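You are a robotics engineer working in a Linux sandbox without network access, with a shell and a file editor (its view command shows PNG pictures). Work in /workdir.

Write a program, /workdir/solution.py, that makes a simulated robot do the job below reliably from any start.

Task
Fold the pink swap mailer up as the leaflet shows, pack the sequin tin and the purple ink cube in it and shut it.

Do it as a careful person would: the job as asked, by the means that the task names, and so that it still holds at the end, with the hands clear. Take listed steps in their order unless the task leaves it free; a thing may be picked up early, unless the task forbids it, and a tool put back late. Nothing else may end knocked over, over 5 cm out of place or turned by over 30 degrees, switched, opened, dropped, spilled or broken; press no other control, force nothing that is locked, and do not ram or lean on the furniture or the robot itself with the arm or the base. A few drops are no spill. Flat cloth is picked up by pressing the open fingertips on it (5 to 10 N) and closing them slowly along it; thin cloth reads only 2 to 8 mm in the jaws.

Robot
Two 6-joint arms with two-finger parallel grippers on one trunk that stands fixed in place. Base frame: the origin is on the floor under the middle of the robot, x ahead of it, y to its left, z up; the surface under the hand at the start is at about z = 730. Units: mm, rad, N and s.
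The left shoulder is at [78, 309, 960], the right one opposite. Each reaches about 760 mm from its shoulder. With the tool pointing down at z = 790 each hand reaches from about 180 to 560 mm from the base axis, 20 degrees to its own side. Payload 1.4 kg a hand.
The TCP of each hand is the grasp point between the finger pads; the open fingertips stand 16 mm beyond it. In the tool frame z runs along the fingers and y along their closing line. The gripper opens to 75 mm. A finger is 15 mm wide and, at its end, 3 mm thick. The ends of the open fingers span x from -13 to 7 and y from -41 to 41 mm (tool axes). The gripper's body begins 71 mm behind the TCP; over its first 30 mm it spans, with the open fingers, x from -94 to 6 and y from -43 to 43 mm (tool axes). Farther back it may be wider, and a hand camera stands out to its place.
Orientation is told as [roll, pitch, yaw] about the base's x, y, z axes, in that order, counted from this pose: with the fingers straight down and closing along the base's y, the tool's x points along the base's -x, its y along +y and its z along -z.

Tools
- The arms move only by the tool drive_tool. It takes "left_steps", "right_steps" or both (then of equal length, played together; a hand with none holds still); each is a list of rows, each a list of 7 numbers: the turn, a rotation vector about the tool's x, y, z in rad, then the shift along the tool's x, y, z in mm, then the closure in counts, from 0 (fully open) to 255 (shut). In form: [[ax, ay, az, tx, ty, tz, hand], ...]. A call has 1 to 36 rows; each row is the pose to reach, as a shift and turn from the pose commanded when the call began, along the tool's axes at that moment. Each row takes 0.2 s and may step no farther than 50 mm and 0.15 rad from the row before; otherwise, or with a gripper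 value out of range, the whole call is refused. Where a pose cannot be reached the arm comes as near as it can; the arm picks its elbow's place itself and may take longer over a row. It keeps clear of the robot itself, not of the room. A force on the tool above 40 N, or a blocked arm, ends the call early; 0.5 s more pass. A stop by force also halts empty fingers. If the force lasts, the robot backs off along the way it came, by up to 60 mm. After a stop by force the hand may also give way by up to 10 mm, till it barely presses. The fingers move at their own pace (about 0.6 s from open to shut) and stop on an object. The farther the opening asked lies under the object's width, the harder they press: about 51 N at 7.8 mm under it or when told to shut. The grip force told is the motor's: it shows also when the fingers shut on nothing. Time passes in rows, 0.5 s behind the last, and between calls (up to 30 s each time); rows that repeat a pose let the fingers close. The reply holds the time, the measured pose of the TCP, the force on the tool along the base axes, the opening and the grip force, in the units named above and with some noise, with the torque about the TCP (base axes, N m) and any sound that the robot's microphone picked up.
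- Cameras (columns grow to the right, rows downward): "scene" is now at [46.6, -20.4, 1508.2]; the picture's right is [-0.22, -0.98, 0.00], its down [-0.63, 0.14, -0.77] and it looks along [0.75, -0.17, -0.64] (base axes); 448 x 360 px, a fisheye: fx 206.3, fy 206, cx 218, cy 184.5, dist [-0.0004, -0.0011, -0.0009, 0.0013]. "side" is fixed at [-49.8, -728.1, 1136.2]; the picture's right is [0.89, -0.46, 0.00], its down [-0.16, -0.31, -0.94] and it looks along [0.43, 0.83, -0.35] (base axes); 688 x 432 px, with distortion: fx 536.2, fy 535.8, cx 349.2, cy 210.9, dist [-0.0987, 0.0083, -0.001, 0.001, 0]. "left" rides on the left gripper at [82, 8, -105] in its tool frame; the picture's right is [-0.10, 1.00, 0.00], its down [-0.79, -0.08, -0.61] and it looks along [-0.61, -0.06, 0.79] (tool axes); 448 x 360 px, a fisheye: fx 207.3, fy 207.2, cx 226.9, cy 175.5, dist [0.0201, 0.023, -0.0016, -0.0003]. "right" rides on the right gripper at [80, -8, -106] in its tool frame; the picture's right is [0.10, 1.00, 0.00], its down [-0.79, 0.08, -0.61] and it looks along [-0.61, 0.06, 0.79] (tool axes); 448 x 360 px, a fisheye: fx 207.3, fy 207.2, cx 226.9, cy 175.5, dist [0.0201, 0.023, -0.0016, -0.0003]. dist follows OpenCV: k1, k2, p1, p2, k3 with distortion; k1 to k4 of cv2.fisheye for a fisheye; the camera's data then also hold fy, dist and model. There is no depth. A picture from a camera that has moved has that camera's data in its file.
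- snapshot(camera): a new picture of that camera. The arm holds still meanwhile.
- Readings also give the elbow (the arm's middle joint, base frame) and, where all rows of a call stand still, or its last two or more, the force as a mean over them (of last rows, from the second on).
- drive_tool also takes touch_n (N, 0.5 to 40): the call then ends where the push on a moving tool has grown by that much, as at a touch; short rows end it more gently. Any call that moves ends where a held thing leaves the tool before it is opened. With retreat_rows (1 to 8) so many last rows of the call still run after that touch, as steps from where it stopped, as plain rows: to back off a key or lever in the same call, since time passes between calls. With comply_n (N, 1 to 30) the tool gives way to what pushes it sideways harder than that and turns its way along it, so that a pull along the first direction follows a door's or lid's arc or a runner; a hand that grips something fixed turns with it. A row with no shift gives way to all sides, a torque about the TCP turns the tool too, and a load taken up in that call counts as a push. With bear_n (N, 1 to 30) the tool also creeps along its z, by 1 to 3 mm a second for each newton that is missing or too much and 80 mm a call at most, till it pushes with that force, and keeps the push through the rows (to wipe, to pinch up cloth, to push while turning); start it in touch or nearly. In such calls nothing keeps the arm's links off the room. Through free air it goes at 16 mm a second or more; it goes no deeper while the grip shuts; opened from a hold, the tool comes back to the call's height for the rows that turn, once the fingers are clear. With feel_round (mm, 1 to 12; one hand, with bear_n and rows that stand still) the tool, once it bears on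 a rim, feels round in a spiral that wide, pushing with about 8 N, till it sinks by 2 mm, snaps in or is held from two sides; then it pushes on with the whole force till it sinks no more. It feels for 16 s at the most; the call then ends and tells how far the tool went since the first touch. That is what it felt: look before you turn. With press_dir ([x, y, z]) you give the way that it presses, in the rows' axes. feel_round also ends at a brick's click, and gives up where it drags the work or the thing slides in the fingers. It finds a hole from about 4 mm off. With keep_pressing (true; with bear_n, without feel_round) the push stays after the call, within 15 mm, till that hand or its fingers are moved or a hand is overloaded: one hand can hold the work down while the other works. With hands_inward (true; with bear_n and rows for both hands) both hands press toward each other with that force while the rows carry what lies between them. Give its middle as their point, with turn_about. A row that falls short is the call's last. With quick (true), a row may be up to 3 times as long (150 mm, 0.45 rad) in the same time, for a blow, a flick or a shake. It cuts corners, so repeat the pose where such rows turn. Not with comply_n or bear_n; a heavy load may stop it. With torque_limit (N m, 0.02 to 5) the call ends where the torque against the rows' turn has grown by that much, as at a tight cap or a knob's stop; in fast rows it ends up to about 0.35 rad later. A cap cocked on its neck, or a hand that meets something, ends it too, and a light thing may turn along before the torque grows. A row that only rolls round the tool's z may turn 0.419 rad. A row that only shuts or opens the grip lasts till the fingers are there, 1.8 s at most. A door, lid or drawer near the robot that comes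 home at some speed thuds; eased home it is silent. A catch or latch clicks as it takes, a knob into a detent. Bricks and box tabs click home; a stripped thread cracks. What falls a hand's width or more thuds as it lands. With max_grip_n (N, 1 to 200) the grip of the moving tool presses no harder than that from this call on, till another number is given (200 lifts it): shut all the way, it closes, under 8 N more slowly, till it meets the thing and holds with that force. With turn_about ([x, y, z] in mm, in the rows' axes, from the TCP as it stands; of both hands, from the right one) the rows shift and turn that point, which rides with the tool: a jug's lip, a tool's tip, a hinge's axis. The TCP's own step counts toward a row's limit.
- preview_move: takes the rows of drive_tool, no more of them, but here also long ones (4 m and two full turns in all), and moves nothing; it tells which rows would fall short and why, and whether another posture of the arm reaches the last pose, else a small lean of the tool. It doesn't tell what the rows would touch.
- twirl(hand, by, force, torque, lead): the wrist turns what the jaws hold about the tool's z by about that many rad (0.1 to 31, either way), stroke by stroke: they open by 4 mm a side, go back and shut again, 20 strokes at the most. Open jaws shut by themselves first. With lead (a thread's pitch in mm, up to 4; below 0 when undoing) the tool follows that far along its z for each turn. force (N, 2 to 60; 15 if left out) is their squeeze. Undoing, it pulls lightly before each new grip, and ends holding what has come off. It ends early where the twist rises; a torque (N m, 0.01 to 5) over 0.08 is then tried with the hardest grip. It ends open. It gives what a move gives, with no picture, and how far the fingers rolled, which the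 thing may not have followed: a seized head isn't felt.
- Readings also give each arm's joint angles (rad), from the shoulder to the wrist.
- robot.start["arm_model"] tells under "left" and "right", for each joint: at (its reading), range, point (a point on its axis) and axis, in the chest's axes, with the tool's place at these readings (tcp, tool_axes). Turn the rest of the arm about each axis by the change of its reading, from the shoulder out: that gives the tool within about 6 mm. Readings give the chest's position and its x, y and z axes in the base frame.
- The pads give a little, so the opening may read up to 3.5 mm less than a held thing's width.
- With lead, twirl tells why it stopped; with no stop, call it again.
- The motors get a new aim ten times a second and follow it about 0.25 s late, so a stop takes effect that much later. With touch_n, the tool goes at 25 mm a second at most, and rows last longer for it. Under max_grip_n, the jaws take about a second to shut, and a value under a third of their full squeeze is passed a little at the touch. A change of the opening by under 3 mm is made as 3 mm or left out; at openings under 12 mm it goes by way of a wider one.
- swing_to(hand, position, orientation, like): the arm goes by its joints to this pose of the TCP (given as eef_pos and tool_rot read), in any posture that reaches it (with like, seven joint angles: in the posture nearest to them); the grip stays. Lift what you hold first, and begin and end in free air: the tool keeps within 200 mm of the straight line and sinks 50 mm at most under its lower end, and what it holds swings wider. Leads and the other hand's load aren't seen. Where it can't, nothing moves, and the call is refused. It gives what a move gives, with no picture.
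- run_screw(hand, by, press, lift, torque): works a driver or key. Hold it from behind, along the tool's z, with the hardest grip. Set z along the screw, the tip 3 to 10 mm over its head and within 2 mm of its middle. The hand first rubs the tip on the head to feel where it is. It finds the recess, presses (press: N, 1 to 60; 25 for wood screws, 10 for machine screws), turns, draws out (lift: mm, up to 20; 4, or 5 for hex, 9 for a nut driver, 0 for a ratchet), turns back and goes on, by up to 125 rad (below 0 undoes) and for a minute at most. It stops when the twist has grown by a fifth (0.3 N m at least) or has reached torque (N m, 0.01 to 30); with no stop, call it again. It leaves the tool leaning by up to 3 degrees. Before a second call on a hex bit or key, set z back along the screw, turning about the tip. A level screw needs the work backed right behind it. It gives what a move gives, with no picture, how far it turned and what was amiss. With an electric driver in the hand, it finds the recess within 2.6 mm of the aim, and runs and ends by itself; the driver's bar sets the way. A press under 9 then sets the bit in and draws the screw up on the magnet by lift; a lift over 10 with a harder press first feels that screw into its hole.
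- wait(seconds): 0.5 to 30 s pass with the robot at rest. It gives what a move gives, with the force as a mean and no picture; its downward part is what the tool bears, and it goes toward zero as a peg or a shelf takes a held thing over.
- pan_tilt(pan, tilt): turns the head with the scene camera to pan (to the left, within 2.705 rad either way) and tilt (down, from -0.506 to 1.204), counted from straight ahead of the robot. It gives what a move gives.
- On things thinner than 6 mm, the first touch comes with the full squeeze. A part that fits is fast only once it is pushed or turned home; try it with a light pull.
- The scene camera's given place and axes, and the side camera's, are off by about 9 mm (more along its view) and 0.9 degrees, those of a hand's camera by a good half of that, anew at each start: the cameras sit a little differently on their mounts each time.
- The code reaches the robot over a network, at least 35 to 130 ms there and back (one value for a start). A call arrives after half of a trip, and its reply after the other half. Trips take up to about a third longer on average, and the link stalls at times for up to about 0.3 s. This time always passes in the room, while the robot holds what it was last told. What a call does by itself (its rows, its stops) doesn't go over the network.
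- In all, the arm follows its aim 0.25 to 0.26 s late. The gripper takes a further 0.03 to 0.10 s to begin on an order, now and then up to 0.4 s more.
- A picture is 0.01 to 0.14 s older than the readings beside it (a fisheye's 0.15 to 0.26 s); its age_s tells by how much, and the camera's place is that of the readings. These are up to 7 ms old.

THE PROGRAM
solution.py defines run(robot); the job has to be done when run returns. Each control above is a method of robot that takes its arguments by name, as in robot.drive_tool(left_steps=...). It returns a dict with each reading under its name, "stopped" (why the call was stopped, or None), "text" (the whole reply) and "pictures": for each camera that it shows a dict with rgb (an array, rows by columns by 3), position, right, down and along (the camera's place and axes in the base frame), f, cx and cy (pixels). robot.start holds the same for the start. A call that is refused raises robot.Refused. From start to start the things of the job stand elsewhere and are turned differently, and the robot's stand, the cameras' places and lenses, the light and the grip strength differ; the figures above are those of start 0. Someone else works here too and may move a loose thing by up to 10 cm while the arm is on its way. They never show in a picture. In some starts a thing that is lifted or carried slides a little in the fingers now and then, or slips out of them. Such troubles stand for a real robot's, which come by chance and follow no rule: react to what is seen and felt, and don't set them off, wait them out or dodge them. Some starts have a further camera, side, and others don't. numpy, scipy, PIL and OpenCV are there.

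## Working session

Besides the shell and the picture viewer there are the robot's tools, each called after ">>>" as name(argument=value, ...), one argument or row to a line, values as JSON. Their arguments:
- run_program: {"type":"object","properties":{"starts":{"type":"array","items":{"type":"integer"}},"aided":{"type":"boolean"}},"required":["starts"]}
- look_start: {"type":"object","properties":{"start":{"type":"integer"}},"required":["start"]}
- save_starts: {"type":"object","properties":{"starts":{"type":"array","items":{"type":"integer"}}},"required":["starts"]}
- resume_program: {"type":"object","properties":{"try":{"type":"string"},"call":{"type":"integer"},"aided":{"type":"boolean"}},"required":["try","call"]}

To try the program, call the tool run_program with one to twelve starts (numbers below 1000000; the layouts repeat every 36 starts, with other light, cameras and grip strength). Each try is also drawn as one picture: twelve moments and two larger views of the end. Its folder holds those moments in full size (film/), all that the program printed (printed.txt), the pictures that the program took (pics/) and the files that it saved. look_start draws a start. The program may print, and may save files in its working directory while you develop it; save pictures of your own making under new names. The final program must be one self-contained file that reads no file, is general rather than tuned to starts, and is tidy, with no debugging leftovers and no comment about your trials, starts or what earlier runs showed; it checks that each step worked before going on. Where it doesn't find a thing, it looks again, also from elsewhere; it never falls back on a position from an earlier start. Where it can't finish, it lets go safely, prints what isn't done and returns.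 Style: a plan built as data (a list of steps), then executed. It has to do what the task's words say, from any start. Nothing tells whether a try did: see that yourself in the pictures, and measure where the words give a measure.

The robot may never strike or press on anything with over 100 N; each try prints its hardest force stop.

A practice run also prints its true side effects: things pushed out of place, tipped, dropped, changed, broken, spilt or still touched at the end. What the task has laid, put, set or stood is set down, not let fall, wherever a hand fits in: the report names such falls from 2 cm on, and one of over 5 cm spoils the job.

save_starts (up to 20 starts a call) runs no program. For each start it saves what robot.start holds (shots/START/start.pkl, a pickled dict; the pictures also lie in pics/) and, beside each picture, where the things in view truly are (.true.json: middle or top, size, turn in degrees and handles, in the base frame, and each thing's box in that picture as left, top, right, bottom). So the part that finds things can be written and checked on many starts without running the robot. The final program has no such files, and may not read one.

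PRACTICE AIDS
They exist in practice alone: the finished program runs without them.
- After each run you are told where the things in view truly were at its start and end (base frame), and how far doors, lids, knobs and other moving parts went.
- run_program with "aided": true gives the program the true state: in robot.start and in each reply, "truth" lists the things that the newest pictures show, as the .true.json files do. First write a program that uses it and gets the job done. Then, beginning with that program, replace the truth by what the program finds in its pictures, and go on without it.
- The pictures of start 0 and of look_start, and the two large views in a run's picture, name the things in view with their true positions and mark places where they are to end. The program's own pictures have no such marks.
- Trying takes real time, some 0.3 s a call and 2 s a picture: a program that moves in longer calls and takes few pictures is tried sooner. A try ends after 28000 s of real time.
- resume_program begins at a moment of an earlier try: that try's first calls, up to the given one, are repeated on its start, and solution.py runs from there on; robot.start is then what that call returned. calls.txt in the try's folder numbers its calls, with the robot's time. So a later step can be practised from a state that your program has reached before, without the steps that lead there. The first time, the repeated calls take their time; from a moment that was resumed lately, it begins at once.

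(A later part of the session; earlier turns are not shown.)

```bash
cd /workdir && cmp solution.py dev/main.py && wc -l solution.py && ls runs | tail -5 && sed -n 1,260p solution.py
```

```text
1850 solution.py
100_start2063
100_start2073
100_start2092
101_start2010
102_start1304
"""Folds a flat mailer into a box, packs a tin and an ink cube in it and shuts it.

The arms are soft and their readings are off, so one running estimate (Belief) holds the errors
of both arms and of the head camera together with the mailer's place and its 16 crease angles,
and every picture refines it. The job itself is the list PLAN at the end of this file.

Lengths are in mm, forces in N, joint angles in rad and all other angles in degrees. The mailer's
own frame lies under the middle of its base: x to its right, y to its back (the lid's side), z up.
"""
import itertools
from collections import namedtuple
from functools import lru_cache, partial

import cv2
import numpy as np
from scipy.optimize import least_squares
from scipy.spatial.transform import Rotation

HANDS = ("left", "right")
SIDE = {"left": -1, "right": 1}
TABLE = 730.0
X, Y, Z = np.eye(3)
CELL = 5  # of the map of the table
GROUND = np.stack(np.broadcast_arrays(np.arange(100, 900, CELL)[:, None], np.arange(-650, 650, CELL), TABLE), -1)


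class Trouble(Exception):
    """A step cannot go on as it was meant to."""


def first(choices, lack):
    for choice in choices:
        return choice
    raise Trouble(lack)


# ---------------------------------------------------------------- geometry

def pose(place=(0, 0, 0), axes=np.eye(3)):
    T = np.eye(4)
    T[:3, :3], T[:3, 3] = axes, place
    return T


def inv(T):
    return pose(-T[:3, :3].T @ T[:3, 3], T[:3, :3].T)


def apply(T, points):
    return np.asarray(points, float) @ T[:3, :3].T + T[:3, 3]


def spin(vector):
    return cv2.Rodrigues(np.asarray(vector, float))[0]


def turn(axis, degrees):
    return spin(axis * np.radians(degrees))


def rotvec(R):
    return Rotation.from_matrix(R).as_rotvec()


def blend(A, B, t):
    axes = spin(t * rotvec(B[:3, :3] @ A[:3, :3].T)) @ A[:3, :3]
    return pose(A[:3, 3] + t * (B[:3, 3] - A[:3, 3]), axes)


def on_table(x, y, yaw=0):
    return pose((x, y, TABLE), turn(Z, yaw))


def cell(points):
    """The rows and columns of the table's map in which the points lie."""
    index = np.round((np.asarray(points)[..., :2] - GROUND[0, 0, :2]) / CELL).astype(int)
    return tuple(np.clip(index, 0, np.subtract(GROUND.shape[:2], 1)).T)


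def cs(degrees):
    return np.array([np.cos(np.radians(degrees)), np.sin(np.radians(degrees))])


def heading(v):
    return np.degrees(np.arctan2(v[1], v[0]))


def wrap(degrees, period=360):
    return (degrees + period / 2) % period - period / 2


def norm(v):
    return np.linalg.norm(v, axis=-1)


def unit(v):
    return v / (norm(v)[..., None] + 1e-12)


# ---------------------------------------------------------------- the arms

SHOULDER = {"left": np.array([60., 300, 960]), "right": np.array([60., -300, 960])}
LINKS = np.array([(0, 0, 0), (20, 0, 0), (0, 0, 264), (-60, 0, 245), (0, 0, 74), (0, 0, 0), (44, 0, 166.)])
AXES = np.array([Z, Y, Y, Y, X, Z, 0 * Z])
LIMITS = np.array([(-2.5, 2.5), (-1.536, 2.059), (.035, 3.054), (-1.536, 1.536), (-1.536, 1.536), (-2.059, 2.059)])
MID_POSTURE = np.array([0, .7, 1.4, .7, 0, 0, 0])
STIFFNESS = np.array([80, 80, 80, 10, 10, 10]) * 1000.  # of the joints, N mm per rad
SWAY = np.array([500, 450, 350, 250, 200, 100])  # about how far each joint moves the hand, mm per rad
NO_ERROR = np.zeros((7, 8))  # for each joint and the tool: a turn, a shift, a gain and a sag
TIP = np.array([1.25, 0, 16])  # middle of the fingers' end, in the tool frame

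# Balls (x, y, z, radius) that cover the arm, by the index of the frame that carries them.
BALLS = {index: np.array(balls, float) for index, balls in {
    6: [(1, 0, 10, 7), (-6, 0, -14, 13), (-20, 0, -45, 24), (-6, 32, -78, 10), (-6, -32, -78, 10),
        (-86, 33, -78, 11), (-86, -33, -78, 11), (-44, 0, -85, 32), (-44, 0, -120, 33), (-44, 0, -155, 33),
        (10, 0, -120, 10), (35, 0, -120, 7), (60, 0, -120, 7), (88, 0, -118, 20)],
    3: [(-3, 12, 9, 39), (-3, -12, 9, 39), (-72, 12, 55, 22), (-72, -12, 55, 22), (-72, 12, 89, 22),
        (-72, -12, 89, 22), (-35, 0, 57, 31)],
    2: [(-48, 0, 196, 34), (-46, 0, 145, 34), (-34, 0, 87, 40), (-8, 0, 31, 36)],
    1: [(0, 0, z, 38) for z in (60, 110, 160, 210, 264)]}.items()}
RADII = np.concatenate([balls[:, 3] for balls in BALLS.values()])
BEHIND_PALM = slice(7, None)


def arm_frames(hand, q, error=NO_ERROR):
    """The frames of the six joints and of the tool."""
    q = np.append(q, 0)
    bend = q - MID_POSTURE
    angles = q + error[:, 6] * bend + error[:, 7] * bend ** 2 / 2
    T, frames = pose(SHOULDER[hand]), []
    for link, axis, angle, e in zip(LINKS, AXES, angles, error):
        T = T @ pose(link + e[3:6], spin(e[:3]) @ spin(axis * angle))
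        frames.append(T)
    return frames


def joints_for(hand, T):
    """The joint angles that read as tool pose T, and how far they are from the nearest limit."""
    R = T[:3, :3]
    wrist = T[:3, 3] - R @ LINKS[6] - SHOULDER[hand]
    swing = np.arctan2(wrist[1], wrist[0])
    out, across, up = spin(-swing * Z) @ R
    pitch = np.arctan2(out[2], up[2]) % (2 * np.pi)
    r = np.hypot(*wrist[:2]) - LINKS[1, 0] - LINKS[4, 2] * np.sin(pitch)
    z = wrist[2] - LINKS[4, 2] * np.cos(pitch)
    upper, fore = norm(LINKS[2:4])
    cosine = (r * r + z * z - upper ** 2 - fore ** 2) / (2 * upper * fore)
    bend = np.arccos(np.clip(cosine, -1, 1))
    lift = np.arctan2(r, z) - np.arctan2(fore * np.sin(bend), upper + fore * np.cos(bend))
    elbow = bend + np.arctan2(-LINKS[3, 0], LINKS[3, 2])
    q = np.array([swing, lift, elbow, pitch - lift - elbow, -np.arcsin(np.clip(across[2], -1, 1)),
                  np.arctan2(across[0], across[1])])
    return q, min(*(q - LIMITS[:, 0]), *(LIMITS[:, 1] - q), bend - .2 - max(cosine - 1, 0))


def levers(frames, point):
    """How the point moves with each joint (6 x 3)."""
    F = np.array(frames[:6])
    return np.cross(np.einsum("jab,jb->ja", F[:, :3, :3], AXES[:6]), point - F[:, :3, 3])


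def error_jacobian(frames, q):
    """How the tool turns and shifts with each of the arm's errors (6 x 56)."""
    J = np.zeros((6, 7, 8))
    for j, (F, bend) in enumerate(zip(frames, np.append(q, 0) - MID_POSTURE)):
        before = frames[j - 1][:3, :3] if j else np.eye(3)
        axis, reach = F[:3, :3] @ AXES[j], frames[-1][:3, 3] - F[:3, 3]
        J[:3, j, :3], J[3:, j, :3], J[3:, j, 3:6] = before, np.cross(before.T, reach).T, before
        J[:, j, 6:] = np.outer(np.r_[axis, np.cross(axis, reach)], [bend, bend ** 2 / 2])
    return J.reshape(6, -1)


def error_spread():
    spread = np.tile([.0067] * 3 + [.9] * 3 + [.008, .0055], (7, 1))
    spread[:, :3] = np.hypot(spread[:, :3], AXES * np.radians([1.5, 2, 2, 4, 4, 5, 0])[:, None])
    spread[0, 3:6], spread[6, :3], spread[6, 3:6] = 8, .01, 3
    return spread.ravel()


def arm_balls(frames):
    return np.vstack([apply(frames[index], balls[:, :3]) for index, balls in BALLS.items()])


def gap_between(a, b, fingers=True):
    """Between two arms. The robot's own guard, which goes by the readings, does not count finger against finger."""
    gaps = norm(a[:, None] - b) - RADII - RADII[:, None]
    return gaps.min() if fingers else min(gaps[3:].min(), gaps[:, 3:].min())


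def gap_to_pedestal(balls):
    beyond = balls[:, ::2] - (164, 865)
    return (norm(np.maximum(beyond, 0)) + np.minimum(beyond.max(1), 0) - RADII).min()


@lru_cache(None)
def gripper_parts(gap):
    """Points on the two fingers and on the palm, in the tool frame."""
    finger = np.array([(x, min(gap / 2 + y, max(43, gap / 2 + 12)), 16 - back)
                       for back in (0, 6, 12, 20, 28, 38, 48, 58, 68, 78)
                       for x in np.linspace(-4 - .95 * back, 6.5, 2 + back // 12)
                       for y in (0, np.interp(back, (0, 28, 68, 87), (2.4, 7.5, 24, 28)))])
    palm = np.array([(x, y, z) for x in np.linspace(-94, 8, 8) for y in np.linspace(-46, 46, 8) for z in (-66, -88)])
    return finger, finger * (1, -1, 1), np.vstack([palm, [(-20, -36, -140), (-20, 36, -140)]])


# ---------------------------------------------------------------- the mailer

Panel = namedtuple("Panel", "name parent hinge outline")


def cut_panels():
    """The panels as they lie in the flat blank, each after the one that it hangs on."""
    def mirrored(points):
        return [(-x, y) for x, y in points[::-1]]

    middle = [("base", None, (0, 0), [(80.8, -51), (80.8, 51)]),
              ("front", "base", (0, -51), [(4.5, -89), (10.3, -95), (11, -98.7), (78.5, -98.7), (78.5, -51)]),
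              ("back", "base", (0, 51), [(78.5, 51), (78.5, 99)]),
              ("lid", "back", (0, 99), [(72.3, 99), (72.3, 198.5)]),
              ("tuck", "lid", (0, 198.5), [(67.8, 198.5), (67.8, 218), (65.2, 227.9), (58, 236.5), (46, 240.4)])]
    panels = [Panel(name, parent, hinge, half + mirrored(half)) for name, parent, hinge, half in middle]
    ear = [(78.5, 53), (121, 53), (124.4, 57), (124.4, 82), (100, 96), (78.5, 97.5)]
    wing = [(72.3, 101), (85.3, 106), (93, 113.1), (99.6, 121.7), (105.3, 130.8), (111.6, 143), (111.6, 180),
            (72.3, 193.5)]
    inner = [(133.7, -48.7), (179, -45.8), (179, -11), (181.5, -8), (181.5, 8), (179, 11), (179, 45.8), (133.7, 48.7)]
    for side, sign in SIDE.items():
        for name, parent, hinge, outline in (
                ("front_ear", "front", 78.5, [(x, -y) for x, y in ear[::-1]]),
                ("back_ear", "back", 78.5, ear),
                ("wing", "lid", 72.3, wing),
                ("outer", "base", 80.8, [(80.8, -52.3), (128.8, -52.3), (128.8, 52.3), (80.8, 52.3)]),
                ("top", side + "_outer", 128.8, [(128.8, -49), (133.7, -49), (133.7, 49), (128.8, 49)]),
                ("inner", side + "_top", 133.7, inner)):
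            outline = outline if sign > 0 else mirrored(outline)
            panels.append(Panel(f"{side}_{name}", parent, (sign * hinge, 0), outline))
    return panels


class Card:
    """The shape of the mailer: where its panels, faces and edges are for given crease angles."""

    def __init__(self):
        panels = cut_panels()
        self.names = [panel.name for panel in panels]
        self.parents = [0] + [self.names.index(panel.parent) for panel in panels[1:]]
        self.hinges = np.array([(*panel.hinge, 0) for panel in panels], float)
        self.axes = np.cross(unit(self.hinges), Z)
        self.moves_with = np.eye(len(panels))
        self.labels = np.full((1000, 1000), -1, np.int16)
        self.sides = np.tile([0, 0, 1e3], (len(panels), 12, 1))
        self.rims, marks = [], []
        for k, panel in enumerate(panels):
            self.moves_with[k] = np.maximum(self.moves_with[k], self.moves_with[self.parents[k]])
            outline = np.array(panel.outline, float)
            cv2.fillPoly(self.labels, [np.int32(np.round(2 * outline + 500))], k)
            hull = cv2.convexHull(np.float32(outline))[:, 0]
            outward = unit(np.roll(hull, -1, 0) - hull)[:, ::-1] * (1, -1)
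            self.sides[k, :len(hull)] = np.c_[outward, (outward * hull).sum(1)]
            rim = []
            for a, b in zip(outline, np.roll(outline, -1, 0)):
```

```bash
cd /workdir && sed -n 260,640p solution.py
```

```text
            for a, b in zip(outline, np.roll(outline, -1, 0)):
                rim += [(*p, 0) for p in np.linspace(a, b, int(norm(b - a) / 15) + 2)[:-1]]
                count = int(norm(b - a) / 6)
                marks += [(k, *(a + (b - a) * (i + .5) / count), 0, *unit(b - a), 0) for i in range(count)]
            self.rims.append(np.array(rim))
        marks = np.array(marks)
        owner, parents = marks[:, 0].astype(int), np.array(self.parents)
        beside = self.label_at(marks[:, 1:4] + 1.5 * np.cross(marks[:, 4:], Z))
        keep = (beside <= 0) | (parents[beside] != owner)
        self.owner, self.marks, self.along = owner[keep], marks[keep, 1:4], marks[keep, 4:]
        self.on_crease = (beside == parents[owner])[keep]

    def label_at(self, flat):
        cell = np.clip(np.nan_to_num(2 * flat[..., :2] + 500.5), 0, 999).astype(int)
        return self.labels[cell[..., 1], cell[..., 0]]

    def frames(self, box, angles):
        """For each panel, the motion from the flat blank to the base frame."""
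        frames = [box @ pose(.75 * Z)]
        for parent, hinge, axis, angle in zip(self.parents[1:], self.hinges[1:], self.axes[1:], angles):
            R = turn(axis, angle)
            frames.append(frames[parent] @ pose(hinge - R @ hinge, R))
        return np.array(frames)

    @staticmethod
    def flatten(frames, points):
        return (points - frames[:, None, :3, 3]) @ frames[:, :3, :3]

    def distances(self, frames, points):
        """From each panel to each point."""
        flat = self.flatten(frames, points)
        beside = (flat[..., :2] @ self.sides[..., :2].transpose(0, 2, 1) - self.sides[:, None, :, 2]).max(2)
        return np.hypot(np.maximum(beside, 0), flat[..., 2])

    def hides(self, frames, points, eye):
        flat, eye = self.flatten(frames, points), self.flatten(frames, eye[None])
        share = flat[..., 2] / (flat[..., 2] - eye[..., 2] + 1e-9)
        hit = self.label_at(flat + share[..., None] * (eye - flat)) == np.arange(len(frames))[:, None]
        return (hit & (share > 0) & (share < 1) & (abs(flat[..., 2]) > .9)).any(0)

    def shadow(self, frames, eye):
        """The cells of the table's map that the card hides from the eye."""
        cells = np.zeros(GROUND.shape[:2], np.float32)
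        for F, rim in zip(frames, self.rims):
            rays = apply(F, rim) - eye
            rows, columns = cell(eye + rays * (eye[2] - TABLE) / np.maximum(-rays[:, 2:], 1))
            cv2.fillPoly(cells, [np.int32(np.c_[columns, rows])], 1)
        return cells


CARD = Card()
CREASES = CARD.names[1:]
MIDDLE, SWEEP = 40 * Y, 205  # the circle that holds the flat blank


# ---------------------------------------------------------------- pictures

Edges = namedtuple("Edges", "panel point pixel normal outer")
# Tints, as weights for the logarithms of red, green and blue.
RED, ROSY, PURPLE, TEAL = np.float32([(1, 0, 0), (.6, -1, .4), (0, -1, 1), (-1, .3, .7)])


def sample(image, pixels):
    pixels = np.float32(pixels)
    return cv2.remap(image, pixels[..., 0], pixels[..., 1], cv2.INTER_LINEAR)


def distance_to(cells):
    return CELL * cv2.distanceTransform(np.uint8(~cells), cv2.DIST_L2, 5).clip(0, 1e3)


class View:
    """One picture from a fisheye camera. T is where that camera is believed to have been."""

    def __init__(self, name, data, q=None):
        self.name, self.q, self.rgb = name, q, data["rgb"]
        self.focal, self.centre = np.array([data["f"], data["fy"]]), np.array([data["cx"], data["cy"]])
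        self.lens = np.r_[np.asarray(data["dist"])[::-1], 1]
        axes = Rotation.from_matrix(np.column_stack([data["right"], data["down"], data["along"]])).as_matrix()
        self.T = self.told = pose(data["position"], axes)
        self.smooth = cv2.GaussianBlur(np.float32(self.rgb), (0, 0), .7)
        red, green, blue = cv2.split(self.smooth)
        self.layers = cv2.merge([red, .6 * red + .4 * blue - green])
        self.logs = np.log(self.smooth + 12)
        self.pink = np.clip((np.minimum(self.logs @ ROSY, self.logs @ PURPLE + .25) - .05) / .1, -1, 1)
        self.pink *= np.minimum(self.smooth.max(2) / 30, 1)
        rows, columns = np.indices(red.shape)
        in_lens = np.hypot(columns - self.centre[0], rows - self.centre[1]) < 1.1 * self.focal[0]
        glare = cv2.morphologyEx(np.uint8((red > 248) & (green > 232)), cv2.MORPH_OPEN, np.ones((5, 5)))
        self.known = np.float32(in_lens & (glare == 0))

    def project(self, points, T=None):
        local = apply(inv(self.T if T is None else T), points)
        angle = np.minimum(np.arctan2(norm(local[..., :2]), local[..., 2]), 2)
        return self.centre + self.focal * unit(local[..., :2]) * (angle * np.polyval(self.lens, angle ** 2))[..., None]

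    def hide_arm(self, frames, gap, own):
        """Marks the pixels that an arm covers as telling nothing."""
        for part in gripper_parts(round(gap)):
            points = apply(frames[-1], part)
            if apply(inv(self.T), points)[:, 2].min() > 0:
                hull = cv2.convexHull(np.int32(self.project(points)))
                cv2.fillPoly(self.known, [hull], 0)
                cv2.polylines(self.known, [hull], True, 0, 3 if own else 5)
        if not own:
            balls = arm_balls(frames)[BEHIND_PALM]
            for ball, pixel, radius in zip(apply(inv(self.T), balls), self.project(balls), RADII[BEHIND_PALM]):
                size = self.focal[0] * (radius + 8) / norm(ball)
                if ball[2] > 0:
                    cv2.circle(self.known, (int(pixel[0]), int(pixel[1])), int(size), 0, -1)

    def silhouette(self, frames):
        mask = np.zeros(self.pink.shape, np.uint8)
        pixels = np.int32(16 * self.project(np.vstack([apply(F, rim) for F, rim in zip(frames, CARD.rims)])))
        for rim in np.split(pixels, np.cumsum([len(rim) for rim in CARD.rims])[:-1]):
            if norm(rim / 16 - self.centre).min() < 1.2 * self.focal[0]:
                cv2.fillPoly(mask, [rim], 255, shift=4)
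        return mask

    def edges(self, frames, angles, mask):
        """The points on the card's rims and bent creases that this picture should show."""
        F, eye = frames[CARD.owner], self.T[:3, 3]
        point = np.einsum("nab,nb->na", F[:, :3, :3], CARD.marks) + F[:, :3, 3]
        point += .5 * F[:, :3, 2] * np.sign(((eye - point) * F[:, :3, 2]).sum(1))[:, None]
        pixel = self.project(point)
        along = self.project(point + np.einsum("nab,nb->na", F[:, :3, :3], CARD.along)) - pixel
        normal = unit(along)[:, ::-1] * (1, -1)
        flanks = pixel[:, None] + np.array([-2.5, 2.5])[:, None] * normal[:, None]
        card = sample(mask, flanks) > 127
        keep = (card.any(1) & (sample(self.known, flanks).min(1) > .9) & ~CARD.hides(frames, point, eye)
                & ~(CARD.on_crease & (abs(angles[CARD.owner - 1]) < 30)))
        normal[~card[:, 0]] *= -1
        return Edges(CARD.owner[keep], point[keep], pixel[keep], normal[keep], ~card.all(1)[keep])

    def seek(self, edges, reach):
        """For each edge point: how far off the edge shows within its reach (pixels), and how plainly (0 to 1)."""
        reach = np.broadcast_to(reach, len(edges.pixel))[:, None]
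        steps = np.arange(-np.ceil(reach.max()) - 2, np.ceil(reach.max()) + 2.1, .5)
        spots = edges.pixel[:, None] + steps[:, None] * edges.normal[:, None]
        values, pink, known = sample(self.layers, spots), sample(self.pink, spots), sample(self.known, spots)
        drop = values[:, 1:-5] - values[:, 5:-1]
        inner = abs(drop[..., 0]) / (values[:, 3:-3, 0].mean(1, keepdims=True) + 20) / .2
        outer = drop[..., 1] / (values[:, :-6, 0] + 20) / .1 * (pink[:, :-6] > -.3) * (pink[:, 6:] < .8)
        strength = np.where(edges.outer[:, None], outer, inner) * (known[:, :-6] * known[:, 6:] > .9)
        before, here, after = strength[:, :-2], strength[:, 1:-1], strength[:, 2:]
        offset = steps[4:-4] + np.clip(.25 * (after - before) / (2 * here - before - after + 1e-6), -.25, .25)
        plain = np.minimum(here, 1) * (here >= before) * (here >= after) * (abs(offset) <= reach)
        best = np.arange(len(plain)), (plain * (1 - .5 * (offset / reach) ** 2)).argmax(1)
        return offset[best], plain[best]

    def likeness(self, frames, angles):
        """How well the mailer in that shape explains this picture."""
        mask = self.silhouette(frames)
        pixels_per_mm = self.focal[0] / max(norm(frames[0, :3, 3] - self.T[:3, 3]), 170)
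        score = float((self.pink * self.known)[mask > 0].sum()) / (40 * pixels_per_mm)
        edges = self.edges(frames, angles, mask)
        if len(edges.pixel):
            offset, plain = self.seek(edges, 3)
            score += pixels_per_mm * (plain * (1 - offset ** 2 / 14) - .35).sum()
        return score

    def slopes(self, points, normals):
        """How far each point's picture moves along its normal for a shift along x, y and z."""
        moved = self.project(points[:, None] + .1 * np.eye(3)) - self.project(points)[:, None]
        return 10 * (moved * normals[:, None]).sum(2)


def camera_mount(view, pictures, mount, gap):
    """Where a hand camera truly sits, from the outline of its own open fingers in the mean of its pictures."""
    marks = []
    for sign in (1, -1):
        marks += [(6.5, sign * (gap / 2 + np.interp(z, (-52, -12, 16), (24.6, 7.7, 2.5))), z,
                   0, sign, .17 + .23 * (z < -12))
                  for z in np.r_[np.linspace(13, -9, 8), np.linspace(-18, -44, 8)]]
        marks += [(-4 - .95 * (16 - z), sign * gap / 2, z, 0, -sign, 0) for z in np.linspace(13, 2, 8)]
        marks += [(6.5, sign * (gap / 2 + y), 16, 0, 0, 1) for y in (.8, 1, 1.2, 1.4)]
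    points, outward = np.hsplit(np.array(marks), 2)
    along = np.where(outward[:, 2:] == 0, (.95, 0, 1), np.cross(X, outward))
    grey, shift = cv2.GaussianBlur(np.float32(pictures).mean((0, 3)), (0, 0), .5), np.zeros(3)
    for stage, reach in enumerate((18, 9, 5, 10, 3, 3)):
        T = pose(shift) @ mount
        pixel = view.project(points, T)
        normal = unit(view.project(points + .1 * along, T) - pixel)[:, ::-1] * (1, -1)
        normal *= np.sign(((view.project(points + .1 * outward, T) - pixel) * normal).sum(1))[:, None]
        steps = np.arange(-reach - 2, reach + 2.01, .25)
        values = sample(grey, pixel[:, None] + steps[:, None] * normal[:, None])
        rise = (values[:, 12:-4] - values[:, 4:-12]) * (values[:, :-16] < 90)
        near = abs(np.arange(rise.shape[1]) - rise.argmax(1)[:, None]) < 8
        weight = np.maximum(rise - .6 * rise.max(1, keepdims=True), 0) * near + 1e-9
        found = pixel + (weight @ steps[8:-8] / weight.sum(1))[:, None] * normal
        use = (rise.max(1) > 15) & ((outward[:, 2] < 1) | (stage > 2))

        def misfit(shift):
            return np.r_[((view.project(points, pose(shift) @ mount) - found) * normal).sum(1)[use], shift / 8]

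        shift = least_squares(misfit, shift, loss="soft_l1", f_scale=.5).x
    return pose(shift) @ mount


# A pattern that a thing's top makes in one tint, the contrast below which it is noise, and if only sharp detail counts.
Cue = namedtuple("Cue", "pattern tint contrast sharp")


class Thing:
    """Something to pack. It is told by the patterns on its top, and from the card by its tint."""
    FINE, WINDOW = 4, (43, 43)  # pixels to a cell of the map, and of a pattern

    def __init__(self, name, width, height, square, tint, *cues):
        self.name, self.width, self.height, self.square = name, width, height, square
        self.tint, self.cues, self.yaws = tint, cues, np.arange(15) * (6 if square else 12)

    def match(self, cue, tint):
        """How like the cue the tint is, for each yaw and each place."""
        def filtered(image):
            return cv2.GaussianBlur(image, (0, 0), 1.2) - cue.sharp * cv2.GaussianBlur(image, (0, 0), 3)

        tint, steps = filtered(tint), (np.indices(self.WINDOW) - self.WINDOW[0] // 2) * CELL / self.FINE
        spread = np.sqrt(abs(cv2.blur(tint ** 2, self.WINDOW) - cv2.blur(tint, self.WINDOW) ** 2) + cue.contrast ** 2)
        shapes = [filtered(np.float32(cue.pattern(*abs(np.tensordot(turn(Z, -yaw)[:2, :2], steps, 1)))))
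                  for yaw in self.yaws]
        return np.array([cv2.filter2D(tint, -1, (s - s.mean()) / s.std() / s.size) for s in shapes]) / spread

    def sightings(self, view, cells):
        """The likeliest places among those cells of the map: likeness (up to 1) and (x, y, yaw)."""
        ground = cv2.resize(GROUND + self.height * Z, None, fx=self.FINE, fy=self.FINE)
        pixels = view.project(ground)
        known, scores = sample(view.known, pixels), 0
        share = cv2.blur(known, self.WINDOW)
        for cue in self.cues:
            tint = known * sample(view.logs @ cue.tint, pixels)
            scores += self.match(cue, tint + (1 - known) * cv2.blur(tint, self.WINDOW) / (share + 1e-3))
        score = scores.max(0) / len(self.cues) * (share > .6) * np.kron(cells, np.ones((self.FINE, self.FINE)))
        for _ in range(3):
            i, j = np.unravel_index(score.argmax(), score.shape)
            yield score[i, j], np.array([*ground[i, j, :2], self.yaws[scores[:, i, j].argmax()]])
            score *= norm(ground - ground[i, j]) > self.width


TIN = Thing("sequin tin", 48, 18, False, -ROSY,
            Cue(lambda x, y: (np.hypot(x, y) < 22.5) - 1.8 * (x < 16) * (y < 6), TEAL, .012, False),
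            Cue(lambda x, y: (abs(np.hypot(x, y) - 23.2) < 1.1) + .8 * (x < 16) * (y < 6), RED, .01, True))
CUBE = Thing("ink cube", 33, 15, True, PURPLE, Cue(lambda x, y: np.maximum(x, y) < 17, PURPLE, .12, False))


# ---------------------------------------------------------------- the running estimate

PLACE, TILT, ANGLES = slice(0, 3), slice(3, 6), slice(6, 22)
ERRORS = {"left": slice(22, 78), "right": slice(78, 134), "scene": slice(134, 140)}
SLOT = {name: ANGLES.start + k for k, name in enumerate(CREASES)}
SHAKE = np.array([.0008] * 3 + [.8] * 3)  # of a camera, from one picture to the next


class Belief:
    """A Kalman filter over the mailer's place (x, y, yaw), lift and tilt, its creases, and the robot's errors."""

    def __init__(self):
        self.x, self.P = np.zeros(ERRORS["scene"].stop), np.eye(ERRORS["scene"].stop)
        self.mount = {}
        self.settled = dict.fromkeys(CREASES, 0.)  # creases that lie flat or are locked
        self.forget_errors()

    def __getitem__(self, crease):
        return self.x[SLOT[crease]]

    @property
    def box(self):
        return on_table(*self.x[PLACE])

    def spread(self, crease):
        return np.sqrt(self.P[SLOT[crease], SLOT[crease]])

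    def error(self, hand):
        return self.x[ERRORS[hand]].reshape(NO_ERROR.shape)

    def panels(self, x=None):
        x = self.x if x is None else x
        lift, *tilt = x[TILT]
        return CARD.frames(on_table(*x[PLACE]) @ pose(lift * Z, spin(np.radians([*tilt, 0]))), x[ANGLES])

    def point(self, panel, flat):
        return apply(self.panels()[CARD.names.index(panel)], flat)

    def doubt(self, slots, spread, value=None):
        """Forgets what was known about these numbers, but for a value and its spread."""
        slots = np.atleast_1d(np.arange(len(self.x))[slots])
        self.P[slots], self.P[:, slots] = 0, 0
        self.P[slots, slots] = np.square(spread)
        if value is not None:
            self.x[slots] = value

    def forget_errors(self):
        self.doubt(slice(ANGLES.stop, None), np.r_[error_spread(), error_spread(), [.016] * 3, [10] * 3], 0)
        self.doubt(PLACE, [20, 20, 4])

    def expect(self, spread=8, **angles):
        for crease, value in angles.items():
            self.settled.pop(crease, None)
            self.doubt(SLOT[crease], spread, value)

    def loosen(self, by):
        """The free creases may have turned by up to that much. Returns their ranges."""
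        free = {crease: self[crease] for crease in CREASES if by and crease not in self.settled}
        self.expect(by / 3, **free)
        return {crease: (angle - by, angle + by) for crease, angle in free.items()}

    def allow(self, shift, held):
        """The mailer may have moved by about this many mm since the last look."""
        self.P[PLACE, PLACE] += np.diag(np.square([shift, shift, shift / 2]))
        self.P[ANGLES, ANGLES] += np.eye(len(CREASES)) * min(shift, 4) ** 2
        self.doubt(TILT, [3, 3, 2] if held else [.3, .15, .15], 0)
        for crease, value in self.settled.items():
            self.doubt(SLOT[crease], 2 if held or value else .5, value)

    def aim(self, view):
        """Sets the view's camera pose. Returns its pivot and how it turns and shifts with the errors."""
        if view.name == "scene":
            error = self.x[ERRORS["scene"]]
            view.T = pose(view.told[:3, 3] + error[3:], spin(error[:3]) @ view.told[:3, :3])
            return view.T[:3, 3], np.eye(6)
        frames = arm_frames(view.name, view.q, self.error(view.name))
        view.T = frames[-1] @ self.mount[view.name]
        return frames[-1][:3, 3], error_jacobian(frames, view.q)

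    def likeness(self, views, x=None):
        x = self.x if x is None else x
        frames = self.panels(x)
        return sum(view.likeness(frames, x[ANGLES]) for view in views)

    def scan(self, views, slot, values):
        """Tries the values for one number and keeps the one that fits the pictures best."""
        scores = []
        for value in values:
            x = self.x.copy()
            x[slot] = value
            scores.append(self.likeness(views, x) - .03 * abs(value - self.x[slot]))
        self.x[slot] = values[int(np.argmax(scores))]

    def measure(self, view, shake, reach):
        """The edges' offsets in one picture, how they change with the state and the shake, and the share found."""
        pivot, by_error = self.aim(view)
        view.T = pose(pivot + shake[3:], spin(shake[:3])) @ pose(-pivot) @ view.T
        frames = self.panels()
        edges = view.edges(frames, self.x[ANGLES], view.silhouette(frames))
        if len(edges.pixel) < 5:
            return None
        slope = view.slopes(edges.point, edges.normal)
        axes = np.einsum("kab,kb->ka", frames[:, :3, :3], CARD.axes)
        hinges = np.einsum("kab,kb->ka", frames[:, :3, :3], CARD.hinges) + frames[:, :3, 3]
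        moment = np.cross(edges.point[:, None] - hinges, slope[:, None]) * np.pi / 180
        by_shake = -np.c_[np.cross(edges.point - pivot, slope), slope]
        J = np.zeros((len(slope), len(self.x)))
        J[:, PLACE] = np.c_[slope[:, :2], moment[:, 0, 2]]
        J[:, TILT] = np.c_[slope[:, 2], moment[:, 0] @ frames[0, :3, :2]]
        J[:, ANGLES] = ((moment * axes).sum(2) * CARD.moves_with[edges.panel])[:, 1:]
        J[:, ERRORS[view.name]] = by_shake @ by_error
        reach = np.clip(2.5 * np.sqrt(((J @ self.P) * J).sum(1)) + 2, 2.5, reach)
        offset, plain = view.seek(edges, reach)
        weight = np.where(plain > .25, plain, 0) * np.where(edges.outer, 1, np.minimum(3 / reach, 1) ** 2)
        weight /= 1.5 + (slope ** 2).sum(1)
        return J, by_shake, offset, weight, reach, ((plain > .25) & (abs(offset) < 1.5))[edges.outer]

    def fit(self, views, prior, reaches=(30, 24, 18, 12, 8, 5, 3, 2.5)):
        """Pulls the estimate onto the card's edges. Returns the share of its outline found, and the new covariance."""
        size = len(self.x)
        knowledge = np.diag(np.r_[np.zeros(size), np.tile(SHAKE ** -2, len(views))])
        knowledge[:size, :size] = np.linalg.inv(self.P)
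        change, normal, found = np.r_[self.x - prior, np.zeros(6 * len(views))], knowledge, []
        for reach in reaches:
            rows = []
            for k, view in enumerate(views):
                own = slice(size + 6 * k, size + 6 * k + 6)
                seen = self.measure(view, change[own], reach)
                if seen:
                    J = np.zeros((len(seen[0]), len(change)))
                    J[:, :size], J[:, own] = seen[:2]
                    rows.append((J, *seen[2:]))
            if not rows:
                break
            J, offset, weight, reach, found = (np.concatenate(column) for column in zip(*rows))
            step = np.zeros(len(change))
            for slack in (1, 3, 5):
```

```bash
cd /workdir && sed -n 640,1050p solution.py
```

```text
            for slack in (1, 3, 5):
                trust = weight / (1 + ((offset - J @ step) / np.maximum(reach / slack, .7)) ** 2)
                normal = knowledge + J.T @ (trust[:, None] * J)
                step = np.linalg.solve(normal, J.T @ (trust * offset) - knowledge @ change)
            change += step
            self.x = prior + change[:size]
        for view in views:
            self.aim(view)
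        return np.sum(found) / max(len(found), 30), np.linalg.inv(normal)[:size, :size]

    def search(self, views, turned):
        """Finds the mailer anywhere in these pictures, in its believed shape, turned by so much at most."""
        for view in views:
            self.aim(view)
        maps = [np.pad(sample(view.pink * view.known, view.project(GROUND)), 60) for view in views]
        x, (row, column), places = self.x.copy(), cell((400, 0)), []
        for yaw in wrap(self.x[2] + np.arange(-turned, turned, 5)):
            x[PLACE], scores = (*GROUND[row, column, :2], yaw), 0
            for view, seen in zip(views, maps):
                shape = CARD.shadow(self.panels(x), view.T[:3, 3])[row - 60:row + 61, column - 60:column + 61]
                scores += cv2.matchTemplate(seen, shape - .6 * cv2.GaussianBlur(shape, (0, 0), 5), cv2.TM_CCORR)
            _, score, _, (j, i) = cv2.minMaxLoc(scores)
            places.append((score, *GROUND[i, j, :2], yaw))
        self.doubt(PLACE, [12, 12, 5], max(places)[1:])

    def update(self, views, unsure):
        """Takes in pictures. unsure gives, for some creases, the range in which they have to be sought."""
        prior = self.x.copy()
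        share, P = self.fit(views, prior)
        for crease, (low, high) in unsure.items():
            self.scan(views, SLOT[crease], np.r_[self[crease], np.arange(low, high + 1, 3.)])
            prior[SLOT[crease]] = self[crease]
            share, P = self.fit(views, prior, (12, 8, 5, 3, 2.5))
        return share, P


# ---------------------------------------------------------------- moving

# A pose of the fingers, the point on them that works, the force that it is to give, and the opening.
Way = namedtuple("Way", "T tip force gap", defaults=(TIP, np.zeros(3), None))
# The same for one row of a call, by joint angles.
Row = namedtuple("Row", "q tip force gap")


def leaning(toward, lean, roll=0):
    """Tool axes with the fingers leaning from straight down toward a compass direction."""
    return turn(Z, toward) @ turn(Y, -lean) @ turn(Z, roll) @ np.diag([-1., 1, -1])


def sideways(lean):
    """Tool axes with the jaws closing in the y-z plane and the fingers leaning toward +y."""
    return leaning(90, lean, -90)


def jaws(closing, pointing):
    """Tool axes from the line along which the jaws close and the way that the fingers point."""
    z = unit(np.asarray(pointing, float))
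    y = unit(closing - z * (z @ closing))
    return np.column_stack([np.cross(y, z), y, z])


def outward(hand, point):
    """The compass direction from the shoulder to the point."""
    return heading(point[:2] - SHOULDER[hand][:2])


class Stance:
    """Makes ways in a frame. They are written for the frame's right half; sign -1 mirrors them."""

    def __init__(self, frame, sign=1):
        self.frame, self.sign = frame, sign

    def __call__(self, point, axes, tip=TIP, force=(0, 0, 0), gap=None):
        mirror, flip = np.array([self.sign, 1, 1]), np.array([1, self.sign, 1])
        axes, tip, force = mirror[:, None] * axes * flip, flip * tip, mirror * force
        return Way(self.frame @ pose(mirror * point - axes @ tip, axes), tip, self.frame[:3, :3] @ force, gap)


over_table = Stance(on_table(0, 0))


def shifted(way, by):
    return way._replace(T=pose(by) @ way.T)


def drawn_back(way, by):
    return shifted(way, -by * way.T[:3, 2])


class Arms:
    """Moves the true fingertips: it allows for the arms' errors, and bends their soft joints for a wanted force."""

    def __init__(self, robot, belief):
        self.robot, self.belief, self.reply = robot, belief, robot.start
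        self.rows = {hand: Row(None, TIP, None, self.opening(hand)) for hand in HANDS}
        self.sent, self.clicks, self.still = {}, 0, False
        for hand in HANDS:
            self.start_afresh(hand)

    def start_afresh(self, hand):
        self.sent[hand] = self.reading(hand)
        self.rows[hand] = self.rows[hand]._replace(q=self.joints(hand), force=np.zeros(3))

    def reading(self, hand):
        axes = Rotation.from_euler("xyz", self.reply[hand + "_tool_rot"]).as_matrix() @ leaning(0, 0)
        return pose(self.reply[hand + "_eef_pos"], axes)

    def opening(self, hand):
        return self.reply[hand + "_finger_gap"]

    def joints(self, hand):
        return joints_for(hand, self.reading(hand))[0]

    def frames(self, hand, q=None):
        return arm_frames(hand, self.joints(hand) if q is None else q, self.belief.error(hand))

    def aim(self, hand, **changes):
        """The way that the hand was last sent to."""
        q, *rest = self.rows[hand]
        return Way(self.frames(hand, q)[-1], *rest)._replace(**changes)

    def lag(self, hand):
        """From where the working point is to where it was sent."""
        way = self.aim(hand)
        return apply(way.T, way.tip) - apply(self.frames(hand)[-1], way.tip)

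    def solve(self, hand, T):
        q, room = joints_for(hand, T)
        for _ in range(4):
            q, room = joints_for(hand, T @ inv(self.frames(hand, q)[-1]) @ arm_frames(hand, q)[-1])
        return q, room

    def reaches(self, hand, ways, spare=.05):
        for way in ways:
            q, room = self.solve(hand, way.T)
            if room < spare or gap_to_pedestal(arm_balls(arm_frames(hand, q))) < 25:
                return False
        return True

    def command(self, hand, row):
        frames = arm_frames(hand, row.q)
        q = row.q + levers(frames, apply(frames[-1], row.tip)) @ row.force / STIFFNESS
        return arm_frames(hand, np.clip(q, LIMITS[:, 0] + .01, LIMITS[:, 1] - .01))

    def drive(self, rows, hold=0, **options):
        rows = {hand: line + line[-1:] * hold for hand, line in rows.items()}
        frames = {hand: [self.command(hand, row) for row in rows.get(hand, [self.rows[hand]])] for hand in HANDS}
        left, right = np.broadcast_arrays(*([arm_balls(F) for F in frames[hand]] for hand in HANDS))
        room = [min(gap_between(a, b, False), gap_to_pedestal(a), gap_to_pedestal(b)) for a, b in zip(left, right)]
        if min(room) < min(5, room[0] - 1):
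            raise Trouble("an arm would come too near the robot itself")
        for first in range(0, len(left), 36):
            steps = {}
            for hand, line in rows.items():
                part = list(zip(frames[hand], line))[first:first + 36]
                moves = [(inv(self.sent[hand]) @ F[-1], row.gap) for F, row in part]
                steps[hand + "_steps"] = [[*rotvec(D[:3, :3]), *D[:3, 3], int(round(np.clip(255 - 3.4 * gap, 0, 255)))]
                                          for D, gap in moves]
            self.reply, self.still = self.robot.drive_tool(**steps, **options), False
            self.clicks += "click" in str(self.reply.get("heard"))
            last = min(first + 36, len(left)) - 1
            for hand, line in rows.items():
                self.sent[hand], self.rows[hand] = frames[hand][last][-1], line[last]
            halted = [hand for hand in HANDS if self.reply["stopped"]
                      or any(key.startswith(hand + " hand out of reach") for key in self.reply)]
            for hand in halted:
                self.start_afresh(hand)
            if halted:
                raise Trouble(self.reply["stopped"] or f"the {halted[0]} hand fell short")

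    def move(self, paths, speed=120, hold=0, **options):
        """Takes hands along straight lines through their ways, in step with each other."""
        last, rows = {hand: self.aim(hand) for hand in paths}, {hand: [] for hand in paths}
        for k in range(max(map(len, paths.values()))):
            goal = {hand: ways[min(k, len(ways) - 1)] for hand, ways in paths.items()}
            count = 1 + int(max(max(5 * norm(b.T[:3, 3] - a.T[:3, 3]) / speed, norm(b.force - a.force) / 2.5,
                                    norm(rotvec(a.T[:3, :3].T @ b.T[:3, :3])) / .12)
                                for a, b in zip(last.values(), goal.values())))
            for hand, b in goal.items():
                a = last[hand]
                last[hand] = b = b._replace(gap=a.gap if b.gap is None else b.gap)
                for t in np.arange(1, count + 1) / count:
                    q, room = self.solve(hand, blend(a.T, b.T, t))
                    if room < -.03:
                        raise Trouble(f"the {hand} hand cannot reach there")
                    rows[hand].append(Row(q, b.tip, a.force + t * (b.force - a.force), a.gap + t * (b.gap - a.gap)))
        self.drive(rows, hold, **options)

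    def swing(self, hand, legs):
        """Takes a free hand by its joints along legs: from a posture, to a posture, with an opening."""
        rows = [self.rows[hand]._replace(tip=TIP, force=np.zeros(3))]
        for start, end, gap in legs:
            if abs(gap - rows[-1].gap) > 3:
                rows += [rows[-1]] * 2 * (len(rows) > 1) + [rows[-1]._replace(gap=gap)]
            samples = [arm_frames(hand, q)[-1] for q in np.linspace(start, end, 9)]
            steps = [inv(A) @ B for A, B in zip(samples, samples[1:])]
            count = int(.99 + 8 * max(max(norm(D[:3, 3]) / 36, norm(rotvec(D[:3, :3])) / .135) for D in steps))
            rows += [rows[-1]._replace(q=q) for q in np.linspace(start, end, count + 1)[1:]]
        self.drive({hand: rows})

    def grip(self, hand, gap, force=200):
        self.drive({hand: [self.rows[hand]._replace(gap=gap)]}, hold=3, max_grip_n=force)
        return self.opening(hand)

    def wait(self, seconds):
        self.reply, self.still = self.robot.wait(seconds=seconds), True

    def settle(self, hand, most=2):
        """Against springy card: changes the push, by a few N at most, till the working point is where it was sent."""
        for _ in range(2):
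            row, lag = self.rows[hand], self.lag(hand)
            if norm(lag) < 2:
                break
            frames = arm_frames(hand, row.q)
            J = levers(frames, apply(frames[-1], row.tip))
            more = .85 * np.linalg.solve(J.T @ (J / STIFFNESS[:, None]), lag)
            self.drive({hand: [row._replace(force=row.force + more * min(1, most / norm(more)))]}, hold=1)


# ---------------------------------------------------------------- looking and getting about

CAMERAS = ("left", "right", "scene")


def other(hand):
    return HANDS[hand == "left"]


def rest(hand):
    return over_table((300, -400 * SIDE[hand], 190), leaning(0, 5), gap=75)


class Job:
    """What the steps share: the arms, the estimate, and a map of the table."""

    def __init__(self, robot):
        self.robot, self.belief = robot, Belief()
        self.arms = Arms(robot, self.belief)
        self.found, self.attempt = False, 0
        self.pictures = {hand: [] for hand in HANDS}  # taken with open jaws
        self.inland = np.zeros(GROUND.shape[:2])  # distance to where the free table ends
        self.headroom = np.full(GROUND.shape[:2], 1e3)  # distance to what stands at its back
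        self.bench = self.station = None  # the mailer's place (x, y, yaw) while it is flat, and afterwards
        self.things = {}  # where they were last seen
        self.load = None  # the hand and the thing that it carries
        self.holders = set()  # the hands that grip the mailer

    def stance(self, side="right"):
        return Stance(self.belief.box, SIDE[side])

    def view(self, camera):
        if not self.arms.still:
            self.arms.wait(.8)
        data = self.robot.snapshot(camera=camera)["pictures"][camera]
        view = View(camera, data, self.arms.joints(camera) if camera in HANDS else None)
        if camera in HANDS and camera not in self.belief.mount:
            self.belief.mount[camera] = inv(self.arms.reading(camera)) @ view.told
        self.belief.aim(view)
        for hand in HANDS:
            view.hide_arm(self.arms.frames(hand), self.arms.opening(hand), hand == camera)
        return view

    def look(self, cameras=CAMERAS, shift=6, sweep=0, **unsure):
        """Takes pictures and finds the mailer in them, first near its believed place and then anywhere.

        It may have moved by about shift, its free creases by up to sweep, and the named creases within their ranges.
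        """
        belief = self.belief
        for crease, (low, high) in unsure.items():
            belief.expect((high - low) / 5, **{crease: (low + high) / 2})
        belief.allow(shift, bool(self.holders))
        views = [self.view(camera) for camera in cameras]
        before = belief.x.copy(), belief.P.copy()
        share, P = belief.update(views, {**belief.loosen(sweep), **unsure}) if self.found else (0, None)
        if share < .75:
            views += [] if "scene" in cameras else [self.view("scene")]
            fits = [(belief.likeness(views), share, belief.x, P)] * self.found
            for guides in [views] + [[view] for view in views]:
                belief.x = before[0].copy()
                for _ in range(1 + self.found):
                    belief.x[ANGLES.stop:] = before[0][ANGLES.stop:]
                    belief.search(guides, 70 if self.found else 180)
                    share, P = belief.update(views, belief.loosen(60))
                    fits.append((belief.likeness(views), share, belief.x.copy(), P))
                _, share, belief.x, P = max(fits, key=lambda fit: fit[0])
                if share >= .75:
                    break
        if share < .6:
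            belief.x, belief.P = before
            raise Trouble("the mailer is not seen well enough")
        belief.P, self.found = P, True
        for view in views:
            belief.aim(view)
        return views

    def survey(self):
        """Maps the free part of the table: what has the tint of the table round the blank."""
        green, covered = np.zeros((2, *GROUND.shape[:2]), bool)
        for view in self.look():
            pixels = view.project(GROUND)
            known, tint = sample(view.known, pixels) > .9, cv2.blur(sample(view.logs @ ROSY, pixels), (3, 3))
            washed_out = sample(view.smooth[..., 1], pixels) > 245
            off_card = distance_to(CARD.shadow(self.belief.panels(), view.T[:3, 3]) > 0)
            around = known & (abs(off_card - 50) < 30) & (tint < .02)
            if around.sum() > 50:
                green = green & (washed_out | ~known) | known & (tint < np.median(tint[around]) + .04)
                covered = off_card < 20
        if not green.any():
            raise Trouble("the table is not seen")
        parts = cv2.connectedComponents(np.uint8(green | covered))[1]
        hull = cv2.convexHull(cv2.findNonZero(np.uint8(green & (parts == np.bincount(parts[green]).argmax()))))
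        free = distance_to(distance_to(green | covered) > 35) > 35
        free &= cv2.fillPoly(np.zeros(free.shape, np.uint8), [hull], 1) > 0
        self.inland = distance_to(~free)
        self.headroom = distance_to(~free & (GROUND[..., 0] > 540) & (abs(GROUND[..., 1]) < 280))

    def clearance(self, hand, q, gap, panels):
        """How far the hand and arm stay from each thing known."""
        frames = self.arms.frames(hand, q)
        balls = arm_balls(frames)
        points = np.vstack([balls[BEHIND_PALM], apply(frames[-1], np.vstack(gripper_parts(round(gap))))])
        radii = np.pad(RADII[BEHIND_PALM], (0, len(points) - len(RADII[BEHIND_PALM])))
        height = points[:, 2] - TABLE
        apart = [height + 8, self.headroom[cell(points)] + .2 * height]
        apart += [np.maximum(norm(points[:, :2] - place[:2]) - 26, height - 14) for place in self.things.values()]
        if self.found:
            apart += [CARD.distances(panels, points).min(0)]
        read = arm_balls(arm_frames(hand, q))
        beside = arm_balls(self.arms.command(other(hand), self.arms.rows[other(hand)]))
        return np.r_[(apart - radii).min(1), gap_to_pedestal(read), gap_between(read, beside, False),
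                     gap_between(balls, arm_balls(self.arms.frames(other(hand))))]

    def travel(self, hand, way):
        """Takes a free hand to the way, round whatever is between."""
        arms, panels = self.arms, self.belief.panels()
        if arms.aim(hand).force.any():
            self.let_go(hand, 20)
        here = arms.aim(hand)
        gap = here.gap if way.gap is None else way.gap

        def stops(way):
            away = unit((way.T[:3, 3] - panels[0, :3, 3]) * (1, 1, 0))
            detours = [0 * Z, -55 * way.T[:3, 2], 50 * Z, 120 * Z, 80 * away + 25 * Z, 120 * away + 110 * Z,
                       -130 * SIDE[hand] * Y + 40 * Z, -110 * way.T[:3, 2]]
            solved = [arms.solve(hand, w.T) for w in [shifted(way, by) for by in detours] + [rest(hand)]]
            return [tuple(q) if room > 0 else None for q, room in solved]

        @lru_cache(None)
        def room(a, b, gap):
            count = 2 + int(abs(np.subtract(a, b)) @ SWAY / 30)
            return np.min([self.clearance(hand, q, gap, panels) for q in np.linspace(a, b, count)], 0)

        def free(a, b, gap, wanted):
            allowed = np.minimum(tight.get(a, wanted), tight.get(b, wanted))
            return (room(a, b, gap) >= np.minimum(wanted, allowed)).all()

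        starts, ends = [tuple(arms.rows[hand].q)] + stops(here)[1:], stops(way)
        if ends[0] is None:
            raise Trouble(f"the {hand} hand cannot reach there")
        routes = sorted(([(starts[0], a, here.gap), (a, b, max(gap, here.gap)), (b, ends[0], gap)]
                         for a in starts for b in ends if a and b),
                        key=lambda legs: sum(norm(np.subtract(a, b) * SWAY) for a, b, _ in legs))
        tight = {q: room(q, q, opening) - 1.5 for q, opening in ((starts[0], here.gap), (ends[0], gap))}
        for wanted, legs in itertools.product((20, 10, 3), routes):
            q = legs[1][0] if gap > here.gap else legs[1][1]
            swept = legs + [(q, q, opening) for opening in np.arange(*sorted((gap, here.gap)), 9)[1:]]
            if all(free(*leg, wanted) for leg in swept):
                return arms.swing(hand, legs)
        raise Trouble(f"there is no free way for the {hand} hand")

    def press(self, hand, way, force):
        """Holds the card down with the shut fingertips."""
        self.travel(hand, shifted(way, 20 * Z)._replace(gap=0))
        self.arms.move({hand: [way, way._replace(force=-force * Z)]}, speed=22)

    def clamp(self, hand):
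        """Shuts the jaws on the card that is between them."""
        self.holders.add(hand)
        if self.arms.grip(hand, 0) < .5:
            raise Trouble(f"the {hand} hand has missed the card")

    def let_go(self, hand, by=45):
        """Takes the force off, opens the jaws if they hold the card, and draws the hand back."""
        arms = self.arms
        ways = [arms.aim(hand, force=np.zeros(3))]
        if hand in self.holders:
            arms.move({hand: ways})
            arms.grip(hand, arms.opening(hand) + 22)
            self.holders.remove(hand)
            ways = [arms.aim(hand)]
        exits = [drawn_back(ways[0], by), shifted(ways[0], by * Z), shifted(ways[0], by * (Z + X - SIDE[hand] * Y) / 2)]
        arms.move({hand: ways + [way for way in exits if arms.reaches(hand, [way], 0)][:1]})

    def release(self):
        for hand in sorted(self.holders):
            self.let_go(hand, 70)
        self.retire()

    def free_hands(self):
        """Sets down or lets go whatever the hands hold, and takes them clear."""
        if self.load:
            (hand, thing), self.load = self.load, None
            way = self.arms.aim(hand)
            if self.arms.grip(hand, 0, 15) > 10:
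                self.arms.move({hand: [shifted(way, (TABLE + 21 - way.T[2, 3]) * Z)]}, speed=45)
            self.arms.grip(hand, thing.width + 8)
            del self.things[thing]
        for hand in sorted(HANDS, key=lambda hand: hand in self.holders):
            self.let_go(hand, 60)
        self.retire()
```

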